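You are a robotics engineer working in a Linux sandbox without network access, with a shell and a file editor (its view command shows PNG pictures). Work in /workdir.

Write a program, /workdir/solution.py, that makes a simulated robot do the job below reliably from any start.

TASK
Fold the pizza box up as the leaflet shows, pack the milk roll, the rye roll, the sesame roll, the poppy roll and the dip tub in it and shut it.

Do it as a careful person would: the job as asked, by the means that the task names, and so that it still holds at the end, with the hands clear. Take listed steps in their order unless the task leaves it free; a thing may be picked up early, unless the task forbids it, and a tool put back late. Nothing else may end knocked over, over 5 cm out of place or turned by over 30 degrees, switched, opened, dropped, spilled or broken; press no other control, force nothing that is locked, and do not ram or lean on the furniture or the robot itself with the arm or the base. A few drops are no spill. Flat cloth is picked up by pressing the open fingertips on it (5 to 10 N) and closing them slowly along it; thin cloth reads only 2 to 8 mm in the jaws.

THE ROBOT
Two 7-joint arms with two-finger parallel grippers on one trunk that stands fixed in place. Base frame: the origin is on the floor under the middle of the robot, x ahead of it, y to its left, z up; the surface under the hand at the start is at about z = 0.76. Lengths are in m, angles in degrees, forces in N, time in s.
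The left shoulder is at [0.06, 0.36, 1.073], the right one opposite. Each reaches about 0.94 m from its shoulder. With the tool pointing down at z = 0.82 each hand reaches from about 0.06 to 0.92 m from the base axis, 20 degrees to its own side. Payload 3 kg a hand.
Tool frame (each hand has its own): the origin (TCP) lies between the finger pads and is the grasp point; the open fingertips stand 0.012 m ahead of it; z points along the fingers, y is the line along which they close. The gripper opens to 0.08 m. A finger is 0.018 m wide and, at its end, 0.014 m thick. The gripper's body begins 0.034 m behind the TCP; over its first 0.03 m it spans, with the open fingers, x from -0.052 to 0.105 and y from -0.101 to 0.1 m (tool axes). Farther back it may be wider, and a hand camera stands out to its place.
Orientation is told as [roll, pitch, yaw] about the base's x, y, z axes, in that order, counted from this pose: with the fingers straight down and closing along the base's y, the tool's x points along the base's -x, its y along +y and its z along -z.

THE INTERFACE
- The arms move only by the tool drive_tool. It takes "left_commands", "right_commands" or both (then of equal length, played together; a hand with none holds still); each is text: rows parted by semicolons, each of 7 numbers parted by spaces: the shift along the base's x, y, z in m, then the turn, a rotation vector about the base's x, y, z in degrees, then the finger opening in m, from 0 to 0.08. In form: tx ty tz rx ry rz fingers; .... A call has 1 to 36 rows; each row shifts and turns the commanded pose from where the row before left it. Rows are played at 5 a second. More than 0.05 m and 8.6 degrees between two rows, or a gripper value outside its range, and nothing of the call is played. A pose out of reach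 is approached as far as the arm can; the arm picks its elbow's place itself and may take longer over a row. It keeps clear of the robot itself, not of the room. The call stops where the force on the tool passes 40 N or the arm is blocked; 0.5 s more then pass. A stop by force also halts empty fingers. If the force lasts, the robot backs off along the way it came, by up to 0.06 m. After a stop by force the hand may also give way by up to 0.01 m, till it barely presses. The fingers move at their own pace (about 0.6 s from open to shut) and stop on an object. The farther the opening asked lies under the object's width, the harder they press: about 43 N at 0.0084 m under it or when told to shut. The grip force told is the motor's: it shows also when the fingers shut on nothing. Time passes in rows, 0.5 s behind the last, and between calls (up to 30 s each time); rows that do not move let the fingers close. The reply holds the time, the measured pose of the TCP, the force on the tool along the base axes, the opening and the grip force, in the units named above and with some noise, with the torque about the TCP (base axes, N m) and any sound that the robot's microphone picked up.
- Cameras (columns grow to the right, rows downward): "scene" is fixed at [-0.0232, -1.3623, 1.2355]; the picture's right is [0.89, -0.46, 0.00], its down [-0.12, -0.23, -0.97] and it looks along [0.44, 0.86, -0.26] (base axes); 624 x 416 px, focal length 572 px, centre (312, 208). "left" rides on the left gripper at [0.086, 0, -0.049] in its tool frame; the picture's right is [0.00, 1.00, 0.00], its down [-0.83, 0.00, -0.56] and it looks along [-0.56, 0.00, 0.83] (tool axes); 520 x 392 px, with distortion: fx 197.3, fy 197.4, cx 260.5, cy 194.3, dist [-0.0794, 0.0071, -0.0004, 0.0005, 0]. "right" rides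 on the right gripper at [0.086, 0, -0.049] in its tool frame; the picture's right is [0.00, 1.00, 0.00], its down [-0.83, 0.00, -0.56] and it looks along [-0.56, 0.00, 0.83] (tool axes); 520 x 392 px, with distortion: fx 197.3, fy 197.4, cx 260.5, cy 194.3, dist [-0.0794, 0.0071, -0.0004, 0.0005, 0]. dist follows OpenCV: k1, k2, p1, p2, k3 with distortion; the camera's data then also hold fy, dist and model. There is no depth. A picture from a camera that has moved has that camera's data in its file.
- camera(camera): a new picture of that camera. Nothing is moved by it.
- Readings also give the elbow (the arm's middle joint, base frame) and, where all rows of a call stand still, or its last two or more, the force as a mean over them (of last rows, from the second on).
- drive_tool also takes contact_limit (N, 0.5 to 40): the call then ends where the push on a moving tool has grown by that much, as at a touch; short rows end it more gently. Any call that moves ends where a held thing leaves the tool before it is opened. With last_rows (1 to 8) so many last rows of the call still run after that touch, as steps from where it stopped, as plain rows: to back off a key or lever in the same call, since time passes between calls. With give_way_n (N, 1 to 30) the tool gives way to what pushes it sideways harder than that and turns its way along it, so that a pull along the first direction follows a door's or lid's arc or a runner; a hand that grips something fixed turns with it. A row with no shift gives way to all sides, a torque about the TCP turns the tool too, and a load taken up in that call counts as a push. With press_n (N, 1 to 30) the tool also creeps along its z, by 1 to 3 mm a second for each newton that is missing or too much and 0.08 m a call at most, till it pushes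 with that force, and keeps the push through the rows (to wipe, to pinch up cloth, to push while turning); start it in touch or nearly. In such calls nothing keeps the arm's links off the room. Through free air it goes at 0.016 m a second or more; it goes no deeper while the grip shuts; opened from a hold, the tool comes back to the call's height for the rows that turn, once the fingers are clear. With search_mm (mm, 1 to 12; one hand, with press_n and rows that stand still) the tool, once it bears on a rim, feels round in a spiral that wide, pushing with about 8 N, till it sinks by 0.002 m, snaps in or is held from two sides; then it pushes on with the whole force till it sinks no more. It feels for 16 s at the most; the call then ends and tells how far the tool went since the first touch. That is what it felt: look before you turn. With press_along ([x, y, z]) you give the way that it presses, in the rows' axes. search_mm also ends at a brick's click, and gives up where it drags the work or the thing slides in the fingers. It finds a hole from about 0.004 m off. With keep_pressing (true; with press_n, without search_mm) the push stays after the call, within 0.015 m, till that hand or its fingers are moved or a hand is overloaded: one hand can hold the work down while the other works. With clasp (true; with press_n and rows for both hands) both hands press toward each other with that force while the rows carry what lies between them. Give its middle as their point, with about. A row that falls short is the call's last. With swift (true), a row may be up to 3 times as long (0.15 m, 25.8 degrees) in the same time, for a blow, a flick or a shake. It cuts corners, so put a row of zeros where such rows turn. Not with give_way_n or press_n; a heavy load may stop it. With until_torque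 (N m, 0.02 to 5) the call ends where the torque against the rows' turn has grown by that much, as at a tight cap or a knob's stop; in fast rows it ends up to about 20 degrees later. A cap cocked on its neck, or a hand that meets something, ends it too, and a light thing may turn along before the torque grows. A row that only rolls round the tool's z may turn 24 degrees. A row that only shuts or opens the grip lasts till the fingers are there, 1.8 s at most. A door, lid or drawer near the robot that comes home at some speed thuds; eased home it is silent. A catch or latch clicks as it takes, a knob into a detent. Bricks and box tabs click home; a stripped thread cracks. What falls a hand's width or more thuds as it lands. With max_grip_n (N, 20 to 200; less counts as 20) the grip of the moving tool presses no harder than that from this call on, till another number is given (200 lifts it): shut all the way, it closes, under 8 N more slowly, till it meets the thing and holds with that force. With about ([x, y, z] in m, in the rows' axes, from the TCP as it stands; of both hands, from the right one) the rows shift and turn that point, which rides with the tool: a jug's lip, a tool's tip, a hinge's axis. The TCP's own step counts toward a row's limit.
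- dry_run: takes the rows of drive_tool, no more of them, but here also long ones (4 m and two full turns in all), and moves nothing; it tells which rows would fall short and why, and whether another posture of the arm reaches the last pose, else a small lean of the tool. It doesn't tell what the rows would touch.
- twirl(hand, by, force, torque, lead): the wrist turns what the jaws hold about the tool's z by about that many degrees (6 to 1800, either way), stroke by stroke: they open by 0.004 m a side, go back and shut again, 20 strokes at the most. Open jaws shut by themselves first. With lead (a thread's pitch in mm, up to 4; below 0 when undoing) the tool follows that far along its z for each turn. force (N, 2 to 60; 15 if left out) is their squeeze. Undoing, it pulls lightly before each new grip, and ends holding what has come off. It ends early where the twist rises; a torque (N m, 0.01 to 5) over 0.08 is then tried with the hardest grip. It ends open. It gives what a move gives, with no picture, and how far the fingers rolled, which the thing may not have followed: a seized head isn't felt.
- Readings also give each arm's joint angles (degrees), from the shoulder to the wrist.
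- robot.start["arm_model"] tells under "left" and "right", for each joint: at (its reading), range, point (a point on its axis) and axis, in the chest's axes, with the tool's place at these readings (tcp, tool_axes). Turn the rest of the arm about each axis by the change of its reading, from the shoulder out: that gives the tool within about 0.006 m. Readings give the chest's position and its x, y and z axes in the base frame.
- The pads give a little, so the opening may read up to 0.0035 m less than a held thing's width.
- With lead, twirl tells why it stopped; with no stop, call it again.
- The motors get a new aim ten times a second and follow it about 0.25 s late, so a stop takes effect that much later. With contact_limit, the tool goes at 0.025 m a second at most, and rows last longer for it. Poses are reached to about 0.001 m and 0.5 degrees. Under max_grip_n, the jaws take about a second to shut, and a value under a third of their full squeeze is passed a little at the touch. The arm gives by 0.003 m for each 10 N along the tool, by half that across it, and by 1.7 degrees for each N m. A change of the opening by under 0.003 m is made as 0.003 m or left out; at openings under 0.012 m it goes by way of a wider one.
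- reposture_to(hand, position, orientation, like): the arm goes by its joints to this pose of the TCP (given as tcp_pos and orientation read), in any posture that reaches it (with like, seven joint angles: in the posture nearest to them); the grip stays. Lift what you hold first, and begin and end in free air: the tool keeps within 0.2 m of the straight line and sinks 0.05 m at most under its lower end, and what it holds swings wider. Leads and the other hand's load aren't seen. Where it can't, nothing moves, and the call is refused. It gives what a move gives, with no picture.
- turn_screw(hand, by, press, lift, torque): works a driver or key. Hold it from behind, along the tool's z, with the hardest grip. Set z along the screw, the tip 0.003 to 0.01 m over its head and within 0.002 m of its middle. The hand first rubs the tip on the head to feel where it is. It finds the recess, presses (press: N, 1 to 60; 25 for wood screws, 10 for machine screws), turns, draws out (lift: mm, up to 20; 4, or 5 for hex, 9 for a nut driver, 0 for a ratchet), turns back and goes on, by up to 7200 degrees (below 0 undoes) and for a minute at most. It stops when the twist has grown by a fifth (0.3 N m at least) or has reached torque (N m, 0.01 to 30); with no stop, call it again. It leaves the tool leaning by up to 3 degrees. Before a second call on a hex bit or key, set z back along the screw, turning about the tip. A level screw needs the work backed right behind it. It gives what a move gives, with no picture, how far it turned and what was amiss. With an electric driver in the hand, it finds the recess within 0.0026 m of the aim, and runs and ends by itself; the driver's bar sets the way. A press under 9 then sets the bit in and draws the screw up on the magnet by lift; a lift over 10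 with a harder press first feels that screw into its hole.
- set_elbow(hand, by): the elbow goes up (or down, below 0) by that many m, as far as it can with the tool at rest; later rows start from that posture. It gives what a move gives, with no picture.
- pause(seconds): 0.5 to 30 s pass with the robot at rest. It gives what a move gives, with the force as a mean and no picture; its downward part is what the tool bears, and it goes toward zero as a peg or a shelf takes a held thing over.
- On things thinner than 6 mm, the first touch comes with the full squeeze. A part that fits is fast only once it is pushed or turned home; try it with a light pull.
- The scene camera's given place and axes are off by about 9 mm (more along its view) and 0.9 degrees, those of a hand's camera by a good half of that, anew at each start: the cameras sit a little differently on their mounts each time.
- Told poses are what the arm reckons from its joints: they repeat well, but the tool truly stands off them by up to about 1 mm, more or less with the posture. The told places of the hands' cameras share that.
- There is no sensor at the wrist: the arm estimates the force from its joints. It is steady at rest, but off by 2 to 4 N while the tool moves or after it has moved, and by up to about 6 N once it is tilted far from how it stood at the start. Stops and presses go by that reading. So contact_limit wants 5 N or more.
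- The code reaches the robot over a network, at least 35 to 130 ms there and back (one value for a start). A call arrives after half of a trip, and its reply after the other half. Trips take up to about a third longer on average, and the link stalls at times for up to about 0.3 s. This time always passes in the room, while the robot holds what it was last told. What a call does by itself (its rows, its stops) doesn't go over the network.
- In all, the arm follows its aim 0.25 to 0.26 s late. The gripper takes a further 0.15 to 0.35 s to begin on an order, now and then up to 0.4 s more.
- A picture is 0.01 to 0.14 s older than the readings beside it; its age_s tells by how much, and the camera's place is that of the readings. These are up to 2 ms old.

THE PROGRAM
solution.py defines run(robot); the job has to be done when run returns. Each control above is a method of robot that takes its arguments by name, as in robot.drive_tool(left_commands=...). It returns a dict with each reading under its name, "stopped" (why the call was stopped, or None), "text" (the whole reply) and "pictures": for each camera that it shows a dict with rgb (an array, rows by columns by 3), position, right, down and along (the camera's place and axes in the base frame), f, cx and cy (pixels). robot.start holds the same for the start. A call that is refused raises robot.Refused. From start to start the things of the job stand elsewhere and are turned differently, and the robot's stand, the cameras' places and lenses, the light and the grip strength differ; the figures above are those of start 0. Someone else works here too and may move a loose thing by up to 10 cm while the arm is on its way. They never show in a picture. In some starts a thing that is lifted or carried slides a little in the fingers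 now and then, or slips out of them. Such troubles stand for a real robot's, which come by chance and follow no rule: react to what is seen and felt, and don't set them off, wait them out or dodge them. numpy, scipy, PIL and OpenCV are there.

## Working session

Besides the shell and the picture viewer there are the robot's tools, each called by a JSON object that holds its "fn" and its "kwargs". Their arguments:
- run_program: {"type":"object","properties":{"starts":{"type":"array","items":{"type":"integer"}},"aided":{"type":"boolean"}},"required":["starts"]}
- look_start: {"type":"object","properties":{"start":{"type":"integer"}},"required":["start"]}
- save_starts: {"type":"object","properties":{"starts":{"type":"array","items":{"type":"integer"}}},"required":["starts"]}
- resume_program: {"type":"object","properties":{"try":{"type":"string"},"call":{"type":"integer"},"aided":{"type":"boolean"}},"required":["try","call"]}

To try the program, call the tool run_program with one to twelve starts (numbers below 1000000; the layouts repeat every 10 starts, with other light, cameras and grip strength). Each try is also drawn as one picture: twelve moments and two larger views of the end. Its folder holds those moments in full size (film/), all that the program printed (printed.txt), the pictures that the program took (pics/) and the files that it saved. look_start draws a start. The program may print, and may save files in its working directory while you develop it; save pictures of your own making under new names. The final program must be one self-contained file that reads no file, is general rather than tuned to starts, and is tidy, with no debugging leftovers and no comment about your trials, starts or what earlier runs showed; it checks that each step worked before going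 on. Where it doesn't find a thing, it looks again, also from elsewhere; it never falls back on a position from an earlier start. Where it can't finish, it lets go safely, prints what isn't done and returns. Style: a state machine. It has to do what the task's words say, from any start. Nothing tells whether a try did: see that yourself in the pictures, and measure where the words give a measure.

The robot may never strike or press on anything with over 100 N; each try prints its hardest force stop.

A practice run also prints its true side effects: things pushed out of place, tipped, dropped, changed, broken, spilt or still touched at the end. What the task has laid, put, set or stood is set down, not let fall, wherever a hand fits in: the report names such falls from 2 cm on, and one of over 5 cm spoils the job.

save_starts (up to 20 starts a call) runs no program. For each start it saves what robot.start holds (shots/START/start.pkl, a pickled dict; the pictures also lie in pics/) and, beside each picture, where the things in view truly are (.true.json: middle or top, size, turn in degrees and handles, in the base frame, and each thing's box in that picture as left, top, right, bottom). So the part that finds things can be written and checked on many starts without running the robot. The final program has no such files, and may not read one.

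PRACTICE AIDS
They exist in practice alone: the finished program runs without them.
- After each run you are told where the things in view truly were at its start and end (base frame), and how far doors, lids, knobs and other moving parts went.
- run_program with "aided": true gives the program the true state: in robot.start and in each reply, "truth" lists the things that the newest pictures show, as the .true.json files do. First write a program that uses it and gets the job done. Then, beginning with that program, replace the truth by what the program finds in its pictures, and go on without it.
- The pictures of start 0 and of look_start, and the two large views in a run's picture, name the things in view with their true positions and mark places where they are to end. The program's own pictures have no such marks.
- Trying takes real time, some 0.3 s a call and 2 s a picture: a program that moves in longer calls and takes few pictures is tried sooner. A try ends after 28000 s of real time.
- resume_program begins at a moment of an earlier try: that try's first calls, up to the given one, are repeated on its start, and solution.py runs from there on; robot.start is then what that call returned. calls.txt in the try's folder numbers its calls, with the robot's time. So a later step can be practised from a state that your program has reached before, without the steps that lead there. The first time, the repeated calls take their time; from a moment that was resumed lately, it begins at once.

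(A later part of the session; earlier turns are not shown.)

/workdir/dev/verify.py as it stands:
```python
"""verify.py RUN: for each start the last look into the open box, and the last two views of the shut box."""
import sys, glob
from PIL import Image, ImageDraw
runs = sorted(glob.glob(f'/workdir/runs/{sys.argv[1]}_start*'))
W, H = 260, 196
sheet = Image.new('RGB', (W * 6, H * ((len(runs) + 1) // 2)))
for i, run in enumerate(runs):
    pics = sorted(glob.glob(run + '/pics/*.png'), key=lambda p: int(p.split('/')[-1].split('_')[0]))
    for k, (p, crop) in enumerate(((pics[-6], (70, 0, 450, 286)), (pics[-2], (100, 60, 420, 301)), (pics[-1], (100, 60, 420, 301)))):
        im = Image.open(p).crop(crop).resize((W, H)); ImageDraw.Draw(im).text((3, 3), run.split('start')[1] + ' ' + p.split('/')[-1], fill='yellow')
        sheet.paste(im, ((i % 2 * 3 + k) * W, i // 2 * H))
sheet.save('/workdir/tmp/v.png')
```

{"fn": "run_program", "kwargs": {"starts": [5100,5101,5102,5103,5104,5105,5106,5107,5108,5109,5112,5114]}}

```text
start 5100: the program ran to its end; ended at 831 s after 439 calls; force stops 0; side effects: none; picture: runs/143_start5100/film.png
truly, at the start (base frame, m): pizza box middle [0.604, -0.255, 0.761], turned -178.0 degrees; milk roll middle [0.475, 0.112, 0.782], turned -80.0 degrees; pizza box inside top [0.604, -0.256, 0.763], turned -178.0 degrees; rye roll middle [0.489, 0.03, 0.781], turned -55.0 degrees; sesame roll middle [0.56, 0.127, 0.781], turned -30.0 degrees; poppy roll middle [0.574, 0.044, 0.781], turned -5.0 degrees; dip tub middle [0.669, 0.04, 0.773], turned -88.0 degrees; pizza box leaflet middle [0.829, 0.158, 0.893], turned -79.0 degrees; pizza box right side middle [0.486, -0.258, 0.761], turned to 0.0 degrees (shut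 90.0, open 0.0); bread board middle [0.525, 0.078, 0.764], turned -80.0 degrees; pizza box right back ear middle [0.49, -0.381, 0.761], turned to 0.0 degrees (shut 90.0, open 0.0); pizza box back wall middle [0.608, -0.378, 0.761], turned to -0.0 degrees (shut 90.0, open 0.0); pizza box right front ear middle [0.482, -0.136, 0.761], turned to -0.0 degrees (shut 90.0, open 0.0); pizza box front wall middle [0.6, -0.131, 0.761], turned to -0.0 degrees (shut 90.0, open 0.0); pizza box wall top middle [0.599, -0.101, 0.761], turned to -0.0 degrees (shut 90.0, open 0.0); pizza box right lid wing middle [0.504, -0.503, 0.761], turned to 0.0 degrees (shut 90.0, open 0.0)
truly, at the end (base frame, m): pizza box wall top middle [0.516, -0.052, 0.815], turned to 88.6 degrees (shut 90.0, open 0.0); pizza box lid middle [0.516, -0.153, 0.814], turned to 92.9 degrees (shut 90.0, open 0.0); pizza box lid flap middle [0.516, -0.061, 0.79], turned to 86.8 degrees (shut 90.0, open 0.0); pizza box inner wall middle [0.516, -0.056, 0.789], turned to 90.7 degrees (shut 90.0, open 0.0); pizza box front wall middle [0.516, -0.049, 0.788], turned to 89.5 degrees (shut 90.0, open 0.0); pizza box right lid wing middle [0.43, -0.15, 0.793], turned to 92.2 degrees (shut 90.0, open 0.0); pizza box left lid wing middle [0.603, -0.15, 0.793], turned to 91.4 degrees (shut 90.0, open 0.0); pizza box right side middle [0.425, -0.146, 0.788], turned to 89.8 degrees (shut 90.0, open 0.0); pizza box left side middle [0.607, -0.146, 0.788], turned to 90.3 degrees (shut 90.0, open 0.0); pizza box back wall middle [0.516, -0.244, 0.788], turned to 87.7 degrees (shut 90.0, open 0.0); bread board middle [0.525, 0.078, 0.764], turned -80.0 degrees; pizza box leaflet middle [0.829, 0.158, 0.893], turned -79.0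 degrees
truly, parts that move: pizza box right side turns from 90 (shut) to 0 (open) degrees: 0 at the start, 0 to 155.4 on the way, 89.8 at the end; pizza box right back ear turns from 90 (shut) to 0 (open) degrees: 0 at the start, -60 to 161.9 on the way, 89.5 at the end; pizza box back wall turns from 90 (shut) to 0 (open) degrees: -0 at the start, -1.3 to 90.5 on the way, 87.7 at the end; pizza box right front ear turns from 90 (shut) to 0 (open) degrees: -0 at the start, -52.9 to 163.9 on the way, 89.6 at the end; pizza box front wall turns from 90 (shut) to 0 (open) degrees: -0 at the start, -0.4 to 90.5 on the way, 89.5 at the end; pizza box wall top turns from 90 (shut) to 0 (open) degrees: -0 at the start, -0 to 97.4 on the way, 88.6 at the end; pizza box right lid wing turns from 90 (shut) to 0 (open) degrees: 0 at the start, -0.2 to 172 on the way, 92.2 at the end; pizza box left side turns from 90 (shut) to 0 (open) degrees: 0 at the start, -0.1 to 156.4 on the way, 90.3 at the end

start 5101: the program ran to its end; ended at 855 s after 459 calls; force stops 0; side effects: none; picture: runs/143_start5101/film.png
truly, at the start (base frame, m): pizza box middle [0.627, -0.154, 0.761], turned 165.0 degrees; milk roll middle [0.487, 0.222, 0.782], turned -90.0 degrees; pizza box inside top [0.626, -0.155, 0.763], turned 165.0 degrees; rye roll middle [0.487, 0.138, 0.781], turned -65.0 degrees; sesame roll middle [0.573, 0.222, 0.781], turned -40.0 degrees; poppy roll middle [0.573, 0.138, 0.781], turned -15.0 degrees; dip tub middle [0.671, 0.109, 0.773], turned -81.0 degrees; pizza box right side middle [0.513, -0.124, 0.761], turned to 0.0 degrees (shut 90.0, open 0.0); pizza box right back ear middle [0.482, -0.243, 0.761], turned to 0.0 degrees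 (shut 90.0, open 0.0); pizza box back wall middle [0.596, -0.273, 0.761], turned to -0.0 degrees (shut 90.0, open 0.0); pizza box right front ear middle [0.543, -0.005, 0.761], turned to -0.0 degrees (shut 90.0, open 0.0); pizza box right lid wing middle [0.461, -0.363, 0.761], turned to 0.0 degrees (shut 90.0, open 0.0); pizza box front wall middle [0.658, -0.034, 0.761], turned to -0.0 degrees (shut 90.0, open 0.0); pizza box lid middle [0.566, -0.387, 0.761], turned to 0.0 degrees (shut 90.0, open 0.0); pizza box left side middle [0.741, -0.183, 0.761], turned to 0.0 degrees (shut 90.0, open 0.0); pizza box wall top middle [0.665, -0.005, 0.761], turned to -0.0 degrees (shut 90.0, open 0.0)
truly, at the end (base frame, m): pizza box wall top middle [0.516, -0.009, 0.815], turned to 88.5 degrees (shut 90.0, open 0.0); pizza box lid middle [0.516, -0.11, 0.813], turned to 93.0 degrees (shut 90.0, open 0.0); pizza box lid flap middle [0.516, -0.017, 0.79], turned to 86.8 degrees (shut 90.0, open 0.0); pizza box inner wall middle [0.516, -0.013, 0.789], turned to 90.7 degrees (shut 90.0, open 0.0); pizza box front wall middle [0.516, -0.006, 0.788], turned to 89.5 degrees (shut 90.0, open 0.0); pizza box right lid wing middle [0.43, -0.106, 0.792], turned to 91.3 degrees (shut 90.0, open 0.0); pizza box right side middle [0.424, -0.102, 0.788], turned to 89.5 degrees (shut 90.0, open 0.0); pizza box left side middle [0.608, -0.103, 0.788], turned to 90.1 degrees (shut 90.0, open 0.0); pizza box back wall middle [0.516, -0.2, 0.788], turned to 87.7 degrees (shut 90.0, open 0.0); bread board middle [0.53, 0.18, 0.764], turned -90.0 degrees
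truly, parts that move: pizza box right side turns from 90 (shut) to 0 (open) degrees: 0 at the start, 0 to 155.3 on the way, 89.5 at the end; pizza box right back ear turns from 90 (shut) to 0 (open) degrees: 0 at the start, -59.8 to 162.1 on the way, 89.5 at the end; pizza box back wall turns from 90 (shut) to 0 (open) degrees: -0 at the start, -0.1 to 90.5 on the way, 87.7 at the end; pizza box right front ear turns from 90 (shut) to 0 (open) degrees: -0 at the start, -52.6 to 162.1 on the way, 89.6 at the end; pizza box right lid wing turns from 90 (shut) to 0 (open) degrees: 0 at the start, 0 to 172 on the way, 91.3 at the end; pizza box front wall turns from 90 (shut) to 0 (open) degrees: -0 at the start, -0.4 to 90.5 on the way, 89.5 at the end; pizza box lid turns from 90 (shut) to 0 (open) degrees: 0 at the start, -1.7 to 93 on the way, 93 at the end; pizza box left side turns from 90 (shut) to 0 (open) degrees: 0 at the start, -0.1 to 156.5 on the way, 90.1 at the end

start 5102: the program ran to its end; ended at 1017 s after 534 calls; force stops 0; side effects: none; picture: runs/143_start5102/film.png
truly, at the start (base frame, m): pizza box middle [0.549, -0.22, 0.761], turned -157.0 degrees; milk roll middle [0.437, 0.172, 0.782], turned -90.0 degrees; pizza box inside top [0.55, -0.221, 0.763], turned -157.0 degrees; rye roll middle [0.437, 0.088, 0.781], turned -65.0 degrees; sesame roll middle [0.523, 0.172, 0.781], turned -40.0 degrees; poppy roll middle [0.523, 0.088, 0.781], turned -15.0 degrees; dip tub middle [0.62, 0.086, 0.773], turned -82.0 degrees; pizza box left back ear middle [0.706, -0.286, 0.761], turned to 0.0 degrees (shut 90.0, open 0.0); pizza box left side middle [0.658, -0.173, 0.761], turned to 0.0 degrees (shut 90.0, open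 0.0); pizza box back wall middle [0.598, -0.333, 0.761], turned to -0.0 degrees (shut 90.0, open 0.0); pizza box left lid wing middle [0.745, -0.402, 0.761], turned to 0.0 degrees (shut 90.0, open 0.0); pizza box lid middle [0.644, -0.442, 0.761], turned to 0.0 degrees (shut 90.0, open 0.0); pizza box right back ear middle [0.489, -0.379, 0.761], turned to 0.0 degrees (shut 90.0, open 0.0); pizza box right side middle [0.441, -0.266, 0.761], turned to 0.0 degrees (shut 90.0, open 0.0); pizza box left front ear middle [0.609, -0.061, 0.761], turned to -0.0 degrees (shut 90.0, open 0.0); pizza box leaflet middle [0.78, 0.21, 0.893], turned -75.0 degrees
truly, at the end (base frame, m): pizza box wall top middle [0.508, -0.009, 0.815], turned to 88.2 degrees (shut 90.0, open 0.0); pizza box lid middle [0.506, -0.11, 0.814], turned to 92.9 degrees (shut 90.0, open 0.0); pizza box lid flap middle [0.508, -0.017, 0.791], turned to 86.8 degrees (shut 90.0, open 0.0); pizza box inner wall middle [0.508, -0.013, 0.789], turned to 91.0 degrees (shut 90.0, open 0.0); pizza box front wall middle [0.508, -0.006, 0.788], turned to 89.5 degrees (shut 90.0, open 0.0); pizza box right lid wing middle [0.42, -0.105, 0.793], turned to 92.1 degrees (shut 90.0, open 0.0); pizza box right side middle [0.415, -0.101, 0.788], turned to 89.7 degrees (shut 90.0, open 0.0); pizza box left side middle [0.598, -0.104, 0.788], turned to 90.2 degrees (shut 90.0, open 0.0); pizza box back wall middle [0.505, -0.2, 0.788], turned to 87.7 degrees (shut 90.0, open 0.0); bread board middle [0.48, 0.13, 0.764], turned -90.0 degrees; pizza box leaflet middle [0.78, 0.21, 0.893], turned -75.0 degrees
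truly, parts that move: pizza box left back ear turns from 90 (shut) to 0 (open) degrees: 0 at the start, -55.7 to 161.7 on the way, 89.5 at the end; pizza box left side turns from 90 (shut) to 0 (open) degrees: 0 at the start, -0.1 to 156.7 on the way, 90.2 at the end; pizza box back wall turns from 90 (shut) to 0 (open) degrees: -0 at the start, -0.1 to 90.5 on the way, 87.7 at the end; pizza box left lid wing turns from 90 (shut) to 0 (open) degrees: 0 at the start, 0 to 172 on the way, 92.4 at the end; pizza box lid turns from 90 (shut) to 0 (open) degrees: 0 at the start, -2.4 to 92.9 on the way, 92.9 at the end; pizza box right back ear turns from 90 (shut) to 0 (open) degrees: 0 at the start, -60.2 to 161.7 on the way, 89.5 at the end; pizza box right side turns from 90 (shut) to 0 (open) degrees: 0 at the start, 0 to 155.4 on the way, 89.7 at the end; pizza box left front ear turns from 90 (shut) to 0 (open) degrees: -0 at the start, -64.4 to 162.7 on the way, 89.6 at the end

start 5103: the program ran to its end; ended at 876 s after 459 calls; force stops 0; side effects: none; picture: runs/143_start5103/film.png
truly, at the start (base frame, m): pizza box middle [0.608, -0.288, 0.761], turned -171.0 degrees; milk roll middle [0.47, 0.145, 0.782], turned -77.0 degrees; pizza box inside top [0.608, -0.29, 0.763], turned -171.0 degrees; rye roll middle [0.488, 0.063, 0.781], turned -52.0 degrees; sesame roll middle [0.554, 0.164, 0.781], turned -27.0 degrees; poppy roll middle [0.572, 0.082, 0.781], turned -2.0 degrees; dip tub middle [0.671, 0.062, 0.773], turned -99.0 degrees; pizza box back wall middle [0.628, -0.41, 0.761], turned to -0.0 degrees (shut 90.0, open 0.0); pizza box right side middle [0.491, -0.307, 0.761], turned to 0.0 degrees (shut 90.0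, open 0.0); pizza box right back ear middle [0.511, -0.428, 0.761], turned to 0.0 degrees (shut 90.0, open 0.0); pizza box left side middle [0.725, -0.269, 0.761], turned to 0.0 degrees (shut 90.0, open 0.0); pizza box left back ear middle [0.744, -0.39, 0.761], turned to 0.0 degrees (shut 90.0, open 0.0); pizza box front wall middle [0.588, -0.166, 0.761], turned to -0.0 degrees (shut 90.0, open 0.0); pizza box right front ear middle [0.472, -0.186, 0.761], turned to -0.0 degrees (shut 90.0, open 0.0); pizza box wall top middle [0.583, -0.137, 0.761], turned to -0.0 degrees (shut 90.0, open 0.0); pizza box leaflet middle [0.83, 0.16, 0.893], turned -75.0 degrees
truly, at the end (base frame, m): pizza box wall top middle [0.514, -0.015, 0.815], turned to 88.5 degrees (shut 90.0, open 0.0); pizza box lid middle [0.513, -0.116, 0.813], turned to 93.0 degrees (shut 90.0, open 0.0); pizza box lid flap middle [0.514, -0.023, 0.79], turned to 86.8 degrees (shut 90.0, open 0.0); pizza box inner wall middle [0.514, -0.019, 0.789], turned to 90.7 degrees (shut 90.0, open 0.0); pizza box front wall middle [0.514, -0.012, 0.788], turned to 89.5 degrees (shut 90.0, open 0.0); pizza box right lid wing middle [0.426, -0.112, 0.793], turned to 91.3 degrees (shut 90.0, open 0.0); pizza box right side middle [0.421, -0.108, 0.788], turned to 89.9 degrees (shut 90.0, open 0.0); pizza box left side middle [0.604, -0.109, 0.788], turned to 90.0 degrees (shut 90.0, open 0.0); pizza box back wall middle [0.512, -0.206, 0.788], turned to 87.6 degrees (shut 90.0, open 0.0); bread board middle [0.521, 0.114, 0.764], turned -77.0 degrees; pizza box leaflet middle [0.83, 0.16, 0.893], turned -75.0 degrees
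truly, parts that move: pizza box back wall turns from 90 (shut) to 0 (open) degrees: -0 at the start, -0.1 to 90.5 on the way, 87.6 at the end; pizza box right side turns from 90 (shut) to 0 (open) degrees: 0 at the start, 0 to 155.4 on the way, 89.9 at the end; pizza box right back ear turns from 90 (shut) to 0 (open) degrees: 0 at the start, -60.3 to 162.5 on the way, 89.5 at the end; pizza box left side turns from 90 (shut) to 0 (open) degrees: 0 at the start, -0.1 to 156.6 on the way, 90 at the end; pizza box left back ear turns from 90 (shut) to 0 (open) degrees: 0 at the start, -55.2 to 162.2 on the way, 89.5 at the end; pizza box front wall turns from 90 (shut) to 0 (open) degrees: -0 at the start, -0.4 to 90.5 on the way, 89.5 at the end; pizza box right front ear turns from 90 (shut) to 0 (open) degrees: -0 at the start, -52.7 to 162 on the way, 89.6 at the end; pizza box wall top turns from 90 (shut) to 0 (open) degrees: -0 at the start, -0 to 97.1 on the way, 88.5 at the end

start 5104: the program ran to its end; ended at 906 s after 468 calls; force stops 0; side effects: none; picture: runs/143_start5104/film.png
truly, at the start (base frame, m): pizza box middle [0.563, -0.32, 0.761], turned -164.0 degrees; milk roll middle [0.487, 0.072, 0.782], turned -90.0 degrees; pizza box inside top [0.564, -0.322, 0.763], turned -164.0 degrees; rye roll middle [0.487, -0.012, 0.781], turned -65.0 degrees; sesame roll middle [0.573, 0.072, 0.781], turned -40.0 degrees; poppy roll middle [0.573, -0.012, 0.781], turned -15.0 degrees; dip tub middle [0.666, -0.011, 0.773], turned -77.0 degrees; pizza box right side middle [0.449, -0.352, 0.761], turned to 0.0 degrees (shut 90.0, open 0.0); pizza box right front ear middle [0.417, -0.234, 0.761], turned to -0.0 degrees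 (shut 90.0, open 0.0); bread board middle [0.53, 0.03, 0.764], turned -90.0 degrees; pizza box front wall middle [0.53, -0.201, 0.761], turned to -0.0 degrees (shut 90.0, open 0.0); pizza box right back ear middle [0.483, -0.47, 0.761], turned to 0.0 degrees (shut 90.0, open 0.0); pizza box wall top middle [0.522, -0.172, 0.761], turned to -0.0 degrees (shut 90.0, open 0.0); pizza box inner wall middle [0.514, -0.144, 0.761], turned to 0.0 degrees (shut 90.0, open 0.0); pizza box back wall middle [0.596, -0.439, 0.761], turned to -0.0 degrees (shut 90.0, open 0.0); pizza box leaflet middle [0.83, 0.11, 0.893], turned -75.0 degrees
truly, at the end (base frame, m): pizza box wall top middle [0.517, -0.093, 0.815], turned to 87.5 degrees (shut 90.0, open 0.0); pizza box lid middle [0.517, -0.194, 0.814], turned to 92.9 degrees (shut 90.0, open 0.0); pizza box lid flap middle [0.517, -0.101, 0.79], turned to 86.8 degrees (shut 90.0, open 0.0); pizza box inner wall middle [0.517, -0.097, 0.789], turned to 91.8 degrees (shut 90.0, open 0.0); pizza box front wall middle [0.517, -0.09, 0.788], turned to 89.5 degrees (shut 90.0, open 0.0); pizza box right lid wing middle [0.43, -0.19, 0.793], turned to 91.8 degrees (shut 90.0, open 0.0); pizza box right side middle [0.425, -0.186, 0.788], turned to 89.6 degrees (shut 90.0, open 0.0); pizza box left side middle [0.608, -0.187, 0.788], turned to 89.7 degrees (shut 90.0, open 0.0); pizza box back wall middle [0.517, -0.284, 0.788], turned to 87.7 degrees (shut 90.0, open 0.0); bread board middle [0.53, 0.03, 0.764], turned -90.0 degrees; pizza box leaflet middle [0.83, 0.11, 0.893], turned -75.0 degrees
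truly, parts that move: pizza box right side turns from 90 (shut) to 0 (open) degrees: 0 at the start, 0 to 155.5 on the way, 89.6 at the end; pizza box right front ear turns from 90 (shut) to 0 (open) degrees: -0 at the start, -53.1 to 162.6 on the way, 89.6 at the end; pizza box front wall turns from 90 (shut) to 0 (open) degrees: -0 at the start, -0.5 to 90.5 on the way, 89.5 at the end; pizza box right back ear turns from 90 (shut) to 0 (open) degrees: 0 at the start, -60.4 to 161.3 on the way, 89.5 at the end; pizza box wall top turns from 90 (shut) to 0 (open) degrees: -0 at the start, -0.1 to 97.4 on the way, 87.5 at the end; pizza box inner wall turns from 90 (shut) to 0 (open) degrees: 0 at the start, 0 to 108.2 on the way, 91.8 at the end; pizza box back wall turns from 90 (shut) to 0 (open) degrees: -0 at the start, -0.1 to 90.5 on the way, 87.7 at the end; pizza box left side turns from 90 (shut) to 0 (open) degrees: 0 at the start, -0.1 to 156.5 on the way, 89.7 at the end

start 5105: the program ran to its end; ended at 863 s after 456 calls; force stops 0; side effects: none; picture: runs/143_start5105/film.png
truly, at the start (base frame, m): pizza box middle [0.717, -0.247, 0.761], turned -176.0 degrees; milk roll middle [0.582, 0.175, 0.782], turned -87.0 degrees; pizza box inside top [0.717, -0.248, 0.763], turned -176.0 degrees; rye roll middle [0.587, 0.092, 0.781], turned -62.0 degrees; sesame roll middle [0.668, 0.18, 0.781], turned -37.0 degrees; poppy roll middle [0.672, 0.096, 0.781], turned -12.0 degrees; dip tub middle [0.775, 0.09, 0.773], turned -90.0 degrees; bread board middle [0.627, 0.136, 0.764], turned -87.0 degrees; pizza box right side middle [0.599, -0.256, 0.761], turned to 0.0 degrees (shut 90.0, open 0.0); pizza box leaflet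 middle [0.93, 0.21, 0.893], turned -75.0 degrees; pizza box right front ear middle [0.59, -0.133, 0.761], turned to -0.0 degrees (shut 90.0, open 0.0); pizza box right back ear middle [0.608, -0.378, 0.761], turned to 0.0 degrees (shut 90.0, open 0.0)
truly, at the end (base frame, m): pizza box wall top middle [0.616, -0.01, 0.815], turned to 88.2 degrees (shut 90.0, open 0.0); pizza box lid middle [0.616, -0.111, 0.813], turned to 93.3 degrees (shut 90.0, open 0.0); pizza box lid flap middle [0.616, -0.018, 0.789], turned to 86.5 degrees (shut 90.0, open 0.0); pizza box inner wall middle [0.616, -0.014, 0.789], turned to 91.0 degrees (shut 90.0, open 0.0); pizza box front wall middle [0.616, -0.007, 0.788], turned to 89.5 degrees (shut 90.0, open 0.0); pizza box right side middle [0.525, -0.104, 0.788], turned to 89.5 degrees (shut 90.0, open 0.0); pizza box left side middle [0.708, -0.103, 0.788], turned to 89.9 degrees (shut 90.0, open 0.0); pizza box back wall middle [0.617, -0.201, 0.788], turned to 87.7 degrees (shut 90.0, open 0.0); bread board middle [0.627, 0.136, 0.764], turned -87.0 degrees; pizza box leaflet middle [0.93, 0.21, 0.893], turned -75.0 degrees
truly, parts that move: pizza box right side turns from 90 (shut) to 0 (open) degrees: 0 at the start, 0 to 155.2 on the way, 89.5 at the end; pizza box right front ear turns from 90 (shut) to 0 (open) degrees: -0 at the start, -52 to 162.6 on the way, 89.6 at the end; pizza box right back ear turns from 90 (shut) to 0 (open) degrees: 0 at the start, -59.5 to 161.7 on the way, 89.5 at the end; pizza box front wall turns from 90 (shut) to 0 (open) degrees: -0 at the start, -0.3 to 90.5 on the way, 89.5 at the end; pizza box wall top turns from 90 (shut) to 0 (open) degrees: -0 at the start, -0 to 97.3 on the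 way, 88.2 at the end; pizza box inner wall turns from 90 (shut) to 0 (open) degrees: -0 at the start, -0 to 110.5 on the way, 91 at the end; pizza box back wall turns from 90 (shut) to 0 (open) degrees: -0 at the start, -1.7 to 90.5 on the way, 87.7 at the end; pizza box right lid wing turns from 90 (shut) to 0 (open) degrees: 0 at the start, 0 to 172 on the way, 91.6 at the end

start 5106: the program ran to its end; ended at 886 s after 475 calls; force stops 0; side effects: none; picture: runs/143_start5106/film.png
truly, at the start (base frame, m): pizza box middle [0.552, -0.187, 0.761], turned 150.0 degrees; milk roll middle [0.435, 0.242, 0.782], turned -88.0 degrees; pizza box inside top [0.551, -0.189, 0.763], turned 150.0 degrees; rye roll middle [0.439, 0.158, 0.781], turned -63.0 degrees; sesame roll middle [0.521, 0.246, 0.781], turned -38.0 degrees; poppy roll middle [0.525, 0.162, 0.781], turned -13.0 degrees; dip tub middle [0.625, 0.14, 0.773], turned -90.0 degrees; pizza box leaflet middle [0.78, 0.26, 0.893], turned -75.0 degrees; bread board middle [0.48, 0.202, 0.764], turned -88.0 degrees; pizza box left side middle [0.655, -0.246, 0.761], turned to 0.0 degrees (shut 90.0, open 0.0); pizza box left back ear middle [0.595, -0.352, 0.761], turned to 0.0 degrees (shut 90.0, open 0.0); pizza box back wall middle [0.491, -0.295, 0.761], turned to -0.0 degrees (shut 90.0, open 0.0); pizza box left front ear middle [0.715, -0.139, 0.761], turned to -0.0 degrees (shut 90.0, open 0.0); pizza box front wall middle [0.613, -0.08, 0.761], turned to -0.0 degrees (shut 90.0, open 0.0); pizza box right side middle [0.449, -0.129, 0.761], turned to 0.0 degrees (shut 90.0, open 0.0); pizza box wall top middle [0.628, -0.054, 0.761], turned to -0.0 degrees (shut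 90.0, open 0.0)
truly, at the end (base frame, m): pizza box wall top middle [0.505, -0.011, 0.815], turned to 88.4 degrees (shut 90.0, open 0.0); pizza box lid middle [0.506, -0.111, 0.813], turned to 93.1 degrees (shut 90.0, open 0.0); pizza box lid flap middle [0.505, -0.019, 0.79], turned to 86.7 degrees (shut 90.0, open 0.0); pizza box inner wall middle [0.505, -0.015, 0.789], turned to 90.9 degrees (shut 90.0, open 0.0); pizza box front wall middle [0.505, -0.007, 0.788], turned to 89.5 degrees (shut 90.0, open 0.0); pizza box right lid wing middle [0.419, -0.108, 0.792], turned to 92.2 degrees (shut 90.0, open 0.0); pizza box right side middle [0.414, -0.104, 0.788], turned to 89.7 degrees (shut 90.0, open 0.0); pizza box left side middle [0.597, -0.104, 0.788], turned to 89.8 degrees (shut 90.0, open 0.0); pizza box back wall middle [0.506, -0.202, 0.788], turned to 87.7 degrees (shut 90.0, open 0.0); bread board middle [0.48, 0.202, 0.764], turned -87.0 degrees; pizza box leaflet middle [0.78, 0.26, 0.893], turned -75.0 degrees
truly, parts that move: pizza box left side turns from 90 (shut) to 0 (open) degrees: 0 at the start, -0.1 to 156.7 on the way, 89.8 at the end; pizza box left back ear turns from 90 (shut) to 0 (open) degrees: 0 at the start, -55.7 to 162.6 on the way, 89.5 at the end; pizza box back wall turns from 90 (shut) to 0 (open) degrees: -0 at the start, -0.1 to 90.5 on the way, 87.7 at the end; pizza box left front ear turns from 90 (shut) to 0 (open) degrees: -0 at the start, -64.3 to 162.9 on the way, 89.6 at the end; pizza box front wall turns from 90 (shut) to 0 (open) degrees: -0 at the start, -0.4 to 90.5 on the way, 89.5 at the end; pizza box right side turns from 90 (shut) to 0 (open) degrees: 0 at the start, 0 to 155.3 on the way, 89.7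 at the end; pizza box wall top turns from 90 (shut) to 0 (open) degrees: -0 at the start, -0 to 97.2 on the way, 88.4 at the end; pizza box right back ear turns from 90 (shut) to 0 (open) degrees: 0 at the start, -59.8 to 162.5 on the way, 89.5 at the end

start 5107: the program ran to its end; ended at 890 s after 475 calls; force stops 0; side effects: none; picture: runs/143_start5107/film.png
truly, at the start (base frame, m): pizza box middle [0.586, -0.151, 0.761], turned -171.0 degrees; milk roll middle [0.487, 0.222, 0.782], turned -90.0 degrees; pizza box inside top [0.587, -0.153, 0.763], turned -171.0 degrees; rye roll middle [0.487, 0.138, 0.781], turned -65.0 degrees; sesame roll middle [0.573, 0.222, 0.781], turned -40.0 degrees; poppy roll middle [0.573, 0.138, 0.781], turned -15.0 degrees; dip tub middle [0.667, 0.129, 0.773], turned -85.0 degrees; bread board middle [0.53, 0.18, 0.764], turned -90.0 degrees; pizza box left side middle [0.703, -0.132, 0.761], turned to 0.0 degrees (shut 90.0, open 0.0); pizza box back wall middle [0.606, -0.273, 0.761], turned to -0.0 degrees (shut 90.0, open 0.0); pizza box left back ear middle [0.723, -0.253, 0.761], turned to 0.0 degrees (shut 90.0, open 0.0); pizza box inner wall middle [0.556, 0.029, 0.761], turned to -0.0 degrees (shut 90.0, open 0.0); pizza box right side middle [0.47, -0.17, 0.761], turned to 0.0 degrees (shut 90.0, open 0.0); pizza box right back ear middle [0.49, -0.291, 0.761], turned to 0.0 degrees (shut 90.0, open 0.0); pizza box front wall middle [0.566, -0.029, 0.761], turned to -0.0 degrees (shut 90.0, open 0.0); pizza box left front ear middle [0.683, -0.011, 0.761], turned to -0.0 degrees (shut 90.0, open 0.0)
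truly, at the end (base frame, m): pizza box wall top middle [0.517, -0.011, 0.815], turned to 87.0 degrees (shut 90.0, open 0.0); pizza box lid middle [0.516, -0.111, 0.814], turned to 92.8 degrees (shut 90.0, open 0.0); pizza box lid flap middle [0.517, -0.019, 0.791], turned to 86.9 degrees (shut 90.0, open 0.0); pizza box inner wall middle [0.517, -0.014, 0.789], turned to 92.2 degrees (shut 90.0, open 0.0); pizza box front wall middle [0.517, -0.007, 0.788], turned to 89.5 degrees (shut 90.0, open 0.0); pizza box right lid wing middle [0.43, -0.108, 0.793], turned to 92.1 degrees (shut 90.0, open 0.0); pizza box right side middle [0.425, -0.104, 0.788], turned to 89.7 degrees (shut 90.0, open 0.0); pizza box left lid wing middle [0.603, -0.108, 0.793], turned to 91.7 degrees (shut 90.0, open 0.0); pizza box left side middle [0.608, -0.104, 0.788], turned to 90.0 degrees (shut 90.0, open 0.0); pizza box back wall middle [0.516, -0.202, 0.788], turned to 87.6 degrees (shut 90.0, open 0.0); bread board middle [0.53, 0.18, 0.764], turned -90.0 degrees
truly, parts that move: pizza box left side turns from 90 (shut) to 0 (open) degrees: 0 at the start, -0.1 to 156.9 on the way, 90 at the end; pizza box back wall turns from 90 (shut) to 0 (open) degrees: -0 at the start, -1.9 to 90.5 on the way, 87.6 at the end; pizza box left back ear turns from 90 (shut) to 0 (open) degrees: 0 at the start, -56 to 162.5 on the way, 89.5 at the end; pizza box inner wall turns from 90 (shut) to 0 (open) degrees: -0 at the start, -0 to 111.4 on the way, 92.2 at the end; pizza box right side turns from 90 (shut) to 0 (open) degrees: 0 at the start, 0 to 155.4 on the way, 89.7 at the end; pizza box right back ear turns from 90 (shut) to 0 (open) degrees: 0 at the start, -60.2 to 162.2 on the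 way, 89.5 at the end; pizza box front wall turns from 90 (shut) to 0 (open) degrees: -0 at the start, -0.1 to 90.5 on the way, 89.5 at the end; pizza box left front ear turns from 90 (shut) to 0 (open) degrees: -0 at the start, -64.9 to 162.7 on the way, 89.6 at the end

start 5108: the program ran to its end; ended at 870 s after 459 calls; force stops 0; side effects: none; picture: runs/143_start5108/film.png
truly, at the start (base frame, m): pizza box middle [0.614, -0.148, 0.761], turned -175.0 degrees; milk roll middle [0.479, 0.215, 0.782], turned -83.0 degrees; pizza box inside top [0.614, -0.15, 0.763], turned -175.0 degrees; rye roll middle [0.49, 0.132, 0.781], turned -58.0 degrees; sesame roll middle [0.564, 0.226, 0.781], turned -33.0 degrees; poppy roll middle [0.575, 0.143, 0.781], turned -8.0 degrees; dip tub middle [0.668, 0.147, 0.773], turned -91.0 degrees; pizza box back wall middle [0.624, -0.271, 0.761], turned to -0.0 degrees (shut 90.0, open 0.0); pizza box right side middle [0.496, -0.158, 0.761], turned to 0.0 degrees (shut 90.0, open 0.0); pizza box right back ear middle [0.506, -0.28, 0.761], turned to 0.0 degrees (shut 90.0, open 0.0); bread board middle [0.527, 0.179, 0.764], turned -83.0 degrees; pizza box left side middle [0.731, -0.139, 0.761], turned to 0.0 degrees (shut 90.0, open 0.0); pizza box left back ear middle [0.741, -0.261, 0.761], turned to 0.0 degrees (shut 90.0, open 0.0); pizza box front wall middle [0.603, -0.025, 0.761], turned to -0.0 degrees (shut 90.0, open 0.0); pizza box lid middle [0.633, -0.389, 0.761], turned to 0.0 degrees (shut 90.0, open 0.0); pizza box right front ear middle [0.486, -0.036, 0.761], turned to -0.0 degrees (shut 90.0, open 0.0)
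truly, at the end (base frame, m): pizza box wall top middle [0.517, -0.008, 0.815], turned to 89.0 degrees (shut 90.0, open 0.0); pizza box lid middle [0.517, -0.109, 0.813], turned to 93.0 degrees (shut 90.0, open 0.0); pizza box lid flap middle [0.517, -0.017, 0.79], turned to 86.7 degrees (shut 90.0, open 0.0); pizza box inner wall middle [0.517, -0.012, 0.789], turned to 90.2 degrees (shut 90.0, open 0.0); pizza box front wall middle [0.517, -0.005, 0.788], turned to 89.5 degrees (shut 90.0, open 0.0); pizza box right lid wing middle [0.431, -0.106, 0.792], turned to 92.0 degrees (shut 90.0, open 0.0); pizza box left lid wing middle [0.604, -0.105, 0.792], turned to 91.5 degrees (shut 90.0, open 0.0); pizza box right side middle [0.425, -0.102, 0.788], turned to 89.7 degrees (shut 90.0, open 0.0); pizza box left side middle [0.609, -0.101, 0.788], turned to 89.8 degrees (shut 90.0, open 0.0); pizza box back wall middle [0.518, -0.2, 0.788], turned to 87.7 degrees (shut 90.0, open 0.0); bread board middle [0.527, 0.179, 0.764], turned -83.0 degrees
truly, parts that move: pizza box back wall turns from 90 (shut) to 0 (open) degrees: -0 at the start, -0.1 to 90.5 on the way, 87.7 at the end; pizza box right side turns from 90 (shut) to 0 (open) degrees: 0 at the start, 0 to 155.5 on the way, 89.7 at the end; pizza box right back ear turns from 90 (shut) to 0 (open) degrees: 0 at the start, -60.5 to 161.8 on the way, 89.5 at the end; pizza box left side turns from 90 (shut) to 0 (open) degrees: 0 at the start, -0.1 to 156.4 on the way, 89.8 at the end; pizza box left back ear turns from 90 (shut) to 0 (open) degrees: 0 at the start, -55.1 to 161.3 on the way, 89.5 at the end; pizza box front wall turns from 90 (shut) to 0 (open) degrees: -0 at the start, -0.5 to 90.5 on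 the way, 89.5 at the end; pizza box lid turns from 90 (shut) to 0 (open) degrees: 0 at the start, -2 to 93 on the way, 93 at the end; pizza box right front ear turns from 90 (shut) to 0 (open) degrees: -0 at the start, -52.6 to 162.2 on the way, 89.6 at the end

start 5109: the program ran to its end; ended at 896 s after 496 calls; force stops 0; side effects: none; picture: runs/143_start5109/film.png
truly, at the start (base frame, m): pizza box middle [0.676, -0.15, 0.761], turned -165.0 degrees; milk roll middle [0.584, 0.204, 0.782], turned -92.0 degrees; pizza box inside top [0.676, -0.152, 0.763], turned -165.0 degrees; rye roll middle [0.581, 0.12, 0.781], turned -67.0 degrees; sesame roll middle [0.67, 0.201, 0.781], turned -42.0 degrees; poppy roll middle [0.667, 0.117, 0.781], turned -17.0 degrees; dip tub middle [0.766, 0.132, 0.773], turned -91.0 degrees; pizza box right side middle [0.562, -0.182, 0.761], turned to 0.0 degrees (shut 90.0, open 0.0); pizza box right back ear middle [0.595, -0.3, 0.761], turned to 0.0 degrees (shut 90.0, open 0.0); pizza box right front ear middle [0.529, -0.063, 0.761], turned to -0.0 degrees (shut 90.0, open 0.0); pizza box back wall middle [0.709, -0.269, 0.761], turned to -0.0 degrees (shut 90.0, open 0.0); pizza box front wall middle [0.643, -0.031, 0.761], turned to -0.0 degrees (shut 90.0, open 0.0); pizza box wall top middle [0.635, -0.002, 0.761], turned to -0.0 degrees (shut 90.0, open 0.0); bread board middle [0.626, 0.161, 0.764], turned -92.0 degrees; pizza box inner wall middle [0.627, 0.026, 0.761], turned to -0.0 degrees (shut 90.0, open 0.0); pizza box right lid wing middle [0.637, -0.415, 0.761], turned to 0.0 degrees (shut 90.0, open 0.0)
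truly, at the end (base frame, m): pizza box wall top middle [0.616, -0.01, 0.815], turned to 88.4 degrees (shut 90.0, open 0.0); pizza box lid middle [0.616, -0.11, 0.814], turned to 92.9 degrees (shut 90.0, open 0.0); pizza box lid flap middle [0.616, -0.018, 0.791], turned to 86.8 degrees (shut 90.0, open 0.0); pizza box inner wall middle [0.616, -0.014, 0.789], turned to 90.8 degrees (shut 90.0, open 0.0); pizza box front wall middle [0.616, -0.006, 0.788], turned to 89.5 degrees (shut 90.0, open 0.0); pizza box right lid wing middle [0.53, -0.107, 0.793], turned to 91.5 degrees (shut 90.0, open 0.0); pizza box right side middle [0.524, -0.103, 0.788], turned to 89.7 degrees (shut 90.0, open 0.0); pizza box left lid wing middle [0.702, -0.107, 0.793], turned to 91.6 degrees (shut 90.0, open 0.0); pizza box left side middle [0.708, -0.104, 0.788], turned to 90.1 degrees (shut 90.0, open 0.0); pizza box back wall middle [0.616, -0.201, 0.788], turned to 87.7 degrees (shut 90.0, open 0.0); bread board middle [0.626, 0.161, 0.764], turned -92.0 degrees
truly, parts that move: pizza box right side turns from 90 (shut) to 0 (open) degrees: 0 at the start, 0 to 155.6 on the way, 89.7 at the end; pizza box right back ear turns from 90 (shut) to 0 (open) degrees: 0 at the start, -60.6 to 161.4 on the way, 89.5 at the end; pizza box right front ear turns from 90 (shut) to 0 (open) degrees: -0 at the start, -53.6 to 161.9 on the way, 89.6 at the end; pizza box back wall turns from 90 (shut) to 0 (open) degrees: -0 at the start, -1.4 to 90.5 on the way, 87.7 at the end; pizza box front wall turns from 90 (shut) to 0 (open) degrees: -0 at the start, -0.3 to 90.5 on the way, 89.5 at the end; pizza box wall top turns from 90 (shut) to 0 (open) degrees: -0 at the start, -0 to 97.1 on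 the way, 88.4 at the end; pizza box inner wall turns from 90 (shut) to 0 (open) degrees: -0 at the start, -0 to 110.4 on the way, 90.8 at the end; pizza box right lid wing turns from 90 (shut) to 0 (open) degrees: 0 at the start, 0 to 172 on the way, 91.5 at the end

start 5112: the program ran to its end; ended at 859 s after 457 calls; force stops 0; side effects: none; picture: runs/143_start5112/film.png
truly, at the start (base frame, m): pizza box middle [0.549, -0.22, 0.761], turned -157.0 degrees; milk roll middle [0.437, 0.172, 0.782], turned -90.0 degrees; pizza box inside top [0.55, -0.221, 0.763], turned -157.0 degrees; rye roll middle [0.437, 0.088, 0.781], turned -65.0 degrees; sesame roll middle [0.523, 0.172, 0.781], turned -40.0 degrees; poppy roll middle [0.523, 0.088, 0.781], turned -15.0 degrees; dip tub middle [0.62, 0.086, 0.773], turned -82.0 degrees; pizza box left side middle [0.658, -0.173, 0.761], turned to 0.0 degrees (shut 90.0, open 0.0); pizza box left back ear middle [0.706, -0.286, 0.761], turned to 0.0 degrees (shut 90.0, open 0.0); pizza box back wall middle [0.598, -0.333, 0.761], turned to -0.0 degrees (shut 90.0, open 0.0); pizza box left front ear middle [0.609, -0.061, 0.761], turned to -0.0 degrees (shut 90.0, open 0.0); pizza box front wall middle [0.501, -0.107, 0.761], turned to -0.0 degrees (shut 90.0, open 0.0); bread board middle [0.48, 0.13, 0.764], turned -90.0 degrees; pizza box wall top middle [0.489, -0.079, 0.761], turned to -0.0 degrees (shut 90.0, open 0.0); pizza box right side middle [0.441, -0.266, 0.761], turned to 0.0 degrees (shut 90.0, open 0.0); pizza box right back ear middle [0.489, -0.379, 0.761], turned to 0.0 degrees (shut 90.0, open 0.0)
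truly, at the end (base frame, m): pizza box wall top middle [0.507, -0.011, 0.815], turned to 87.9 degrees (shut 90.0, open 0.0); pizza box lid middle [0.507, -0.111, 0.813], turned to 93.3 degrees (shut 90.0, open 0.0); pizza box lid flap middle [0.507, -0.019, 0.789], turned to 86.5 degrees (shut 90.0, open 0.0); pizza box inner wall middle [0.507, -0.014, 0.789], turned to 91.3 degrees (shut 90.0, open 0.0); pizza box front wall middle [0.507, -0.007, 0.788], turned to 89.5 degrees (shut 90.0, open 0.0); pizza box right lid wing middle [0.421, -0.108, 0.792], turned to 91.3 degrees (shut 90.0, open 0.0); pizza box right side middle [0.416, -0.104, 0.788], turned to 89.9 degrees (shut 90.0, open 0.0); pizza box left lid wing middle [0.594, -0.108, 0.792], turned to 91.4 degrees (shut 90.0, open 0.0); pizza box left side middle [0.599, -0.104, 0.788], turned to 90.2 degrees (shut 90.0, open 0.0); pizza box back wall middle [0.507, -0.202, 0.788], turned to 87.7 degrees (shut 90.0, open 0.0); bread board middle [0.48, 0.13, 0.764], turned -90.0 degrees; pizza box leaflet middle [0.78, 0.21, 0.893], turned -75.0 degrees
truly, parts that move: pizza box left side turns from 90 (shut) to 0 (open) degrees: 0 at the start, -0.1 to 156.6 on the way, 90.2 at the end; pizza box left back ear turns from 90 (shut) to 0 (open) degrees: 0 at the start, -55.2 to 162.7 on the way, 89.5 at the end; pizza box back wall turns from 90 (shut) to 0 (open) degrees: -0 at the start, -0.1 to 90.5 on the way, 87.7 at the end; pizza box left front ear turns from 90 (shut) to 0 (open) degrees: -0 at the start, -64 to 164.3 on the way, 89.6 at the end; pizza box front wall turns from 90 (shut) to 0 (open) degrees: -0 at the start, -0.3 to 90.5 on the way, 89.5 at the end; pizza box wall top turns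 from 90 (shut) to 0 (open) degrees: -0 at the start, -0 to 97.1 on the way, 87.9 at the end; pizza box right side turns from 90 (shut) to 0 (open) degrees: 0 at the start, 0 to 155.3 on the way, 89.9 at the end; pizza box right back ear turns from 90 (shut) to 0 (open) degrees: 0 at the start, -59.4 to 162.5 on the way, 89.5 at the end

start 5114: the program ran to its end; ended at 900 s after 493 calls; force stops 0; side effects: none; picture: runs/143_start5114/film.png
truly, at the start (base frame, m): pizza box middle [0.563, -0.32, 0.761], turned -164.0 degrees; milk roll middle [0.487, 0.072, 0.782], turned -90.0 degrees; pizza box inside top [0.564, -0.322, 0.763], turned -164.0 degrees; rye roll middle [0.487, -0.012, 0.781], turned -65.0 degrees; sesame roll middle [0.573, 0.072, 0.781], turned -40.0 degrees; poppy roll middle [0.573, -0.012, 0.781], turned -15.0 degrees; dip tub middle [0.666, -0.012, 0.773], turned -77.0 degrees; pizza box leaflet middle [0.83, 0.11, 0.893], turned -75.0 degrees; pizza box right side middle [0.449, -0.352, 0.761], turned to 0.0 degrees (shut 90.0, open 0.0); bread board middle [0.53, 0.03, 0.764], turned -90.0 degrees; pizza box right front ear middle [0.417, -0.234, 0.761], turned to -0.0 degrees (shut 90.0, open 0.0); pizza box right back ear middle [0.482, -0.47, 0.761], turned to 0.0 degrees (shut 90.0, open 0.0); pizza box front wall middle [0.53, -0.201, 0.761], turned to -0.0 degrees (shut 90.0, open 0.0); pizza box wall top middle [0.522, -0.173, 0.761], turned to -0.0 degrees (shut 90.0, open 0.0); pizza box back wall middle [0.596, -0.439, 0.761], turned to -0.0 degrees (shut 90.0, open 0.0); pizza box inner wall middle [0.514, -0.144, 0.761], turned to 0.0 degrees (shut 90.0, open 0.0)
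truly, at the end (base frame, m): pizza box wall top middle [0.516, -0.091, 0.815], turned to 88.5 degrees (shut 90.0, open 0.0); pizza box lid middle [0.515, -0.191, 0.814], turned to 92.8 degrees (shut 90.0, open 0.0); pizza box lid flap middle [0.515, -0.099, 0.791], turned to 86.9 degrees (shut 90.0, open 0.0); pizza box inner wall middle [0.515, -0.095, 0.789], turned to 90.7 degrees (shut 90.0, open 0.0); pizza box front wall middle [0.516, -0.087, 0.788], turned to 89.5 degrees (shut 90.0, open 0.0); pizza box right lid wing middle [0.429, -0.188, 0.793], turned to 91.6 degrees (shut 90.0, open 0.0); pizza box right side middle [0.424, -0.184, 0.788], turned to 89.6 degrees (shut 90.0, open 0.0); pizza box left lid wing middle [0.602, -0.188, 0.793], turned to 91.6 degrees (shut 90.0, open 0.0); pizza box left side middle [0.607, -0.185, 0.788], turned to 89.7 degrees (shut 90.0, open 0.0); pizza box back wall middle [0.515, -0.282, 0.788], turned to 87.6 degrees (shut 90.0, open 0.0); bread board middle [0.53, 0.03, 0.764], turned -90.0 degrees; pizza box leaflet middle [0.83, 0.11, 0.893], turned -75.0 degrees
truly, parts that move: pizza box right side turns from 90 (shut) to 0 (open) degrees: 0 at the start, 0 to 155.3 on the way, 89.6 at the end; pizza box right front ear turns from 90 (shut) to 0 (open) degrees: -0 at the start, -52.3 to 162.5 on the way, 89.6 at the end; pizza box right back ear turns from 90 (shut) to 0 (open) degrees: 0 at the start, -59.9 to 162.8 on the way, 89.5 at the end; pizza box front wall turns from 90 (shut) to 0 (open) degrees: -0 at the start, -0.3 to 90.5 on the way, 89.5 at the end; pizza box wall top turns from 90 (shut) to 0 (open) degrees: -0 at the start, -0 to 97.8 on the way, 88.5 at the end; pizza box back wall turns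 from 90 (shut) to 0 (open) degrees: -0 at the start, -0.1 to 90.5 on the way, 87.6 at the end; pizza box inner wall turns from 90 (shut) to 0 (open) degrees: 0 at the start, 0 to 109 on the way, 90.7 at the end; pizza box left side turns from 90 (shut) to 0 (open) degrees: 0 at the start, -0.1 to 156.4 on the way, 89.7 at the end
```

```bash
cd /workdir; for d in runs/143_start*; do [ -s $d/printed.txt ] && echo "== $d: $(cat $d/printed.txt | head -5)"; done; python dev/verify.py 143; for s in 5102 5109 5114; do ls runs/143_start$s/pics | grep png | sed 's/.png//; s/_left/l/; s/_right/r/' | tr '\n' ' '; echo; done
```

```text
000l 000r 000_scene 003r 006r 008r 011r 015r 017r 019l 028r 036r 044r 052r 060r 068r 076r 084r 091r 098r 101r 104l 106l 108l 126l 127r 152l 153r 174r 186l 187r 211r 222l 223r 239l 248l 250r 259l 260r 274l 300l 301r 310l 367l 368r 380l 381r 384l 387l 413l 418l 421l 424l 442l 447l 450l 453l 486l 491l 494l 497l 523l 528l 531l 534l 536l 539l 542l 553l 558l 562l 563r 579l 587l 588r 
000l 000r 000_scene 003r 006r 008r 011r 015r 017r 019l 028r 036r 040r 042l 045l 047l 069l 070r 097l 098r 122r 134l 135r 160r 171l 172r 190l 200l 201r 217l 256l 257r 266l 324l 325r 337l 338r 341l 345l 370l 376l 379l 382l 392l 398l 401l 404l 436l 441l 444l 447l 465l 472l 475l 492l 498l 501l 504l 514l 519l 523l 524r 540l 548l 549r 
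000l 000r 000_scene 003r 006r 008r 011r 015r 017r 019l 028r 036r 040r 042l 045l 047l 067l 068r 095l 096r 119r 131l 132r 157r 168l 169r 186l 196l 197r 211l 235l 236r 245l 304l 305r 317l 318r 321l 324l 350l 355l 358l 361l 379l 384l 387l 390l 424l 430l 433l 436l 462l 467l 470l 473l 484l 490l 493l 495l 497l 500l 510l 515l 519l 520r 536l 544l 545r 
```

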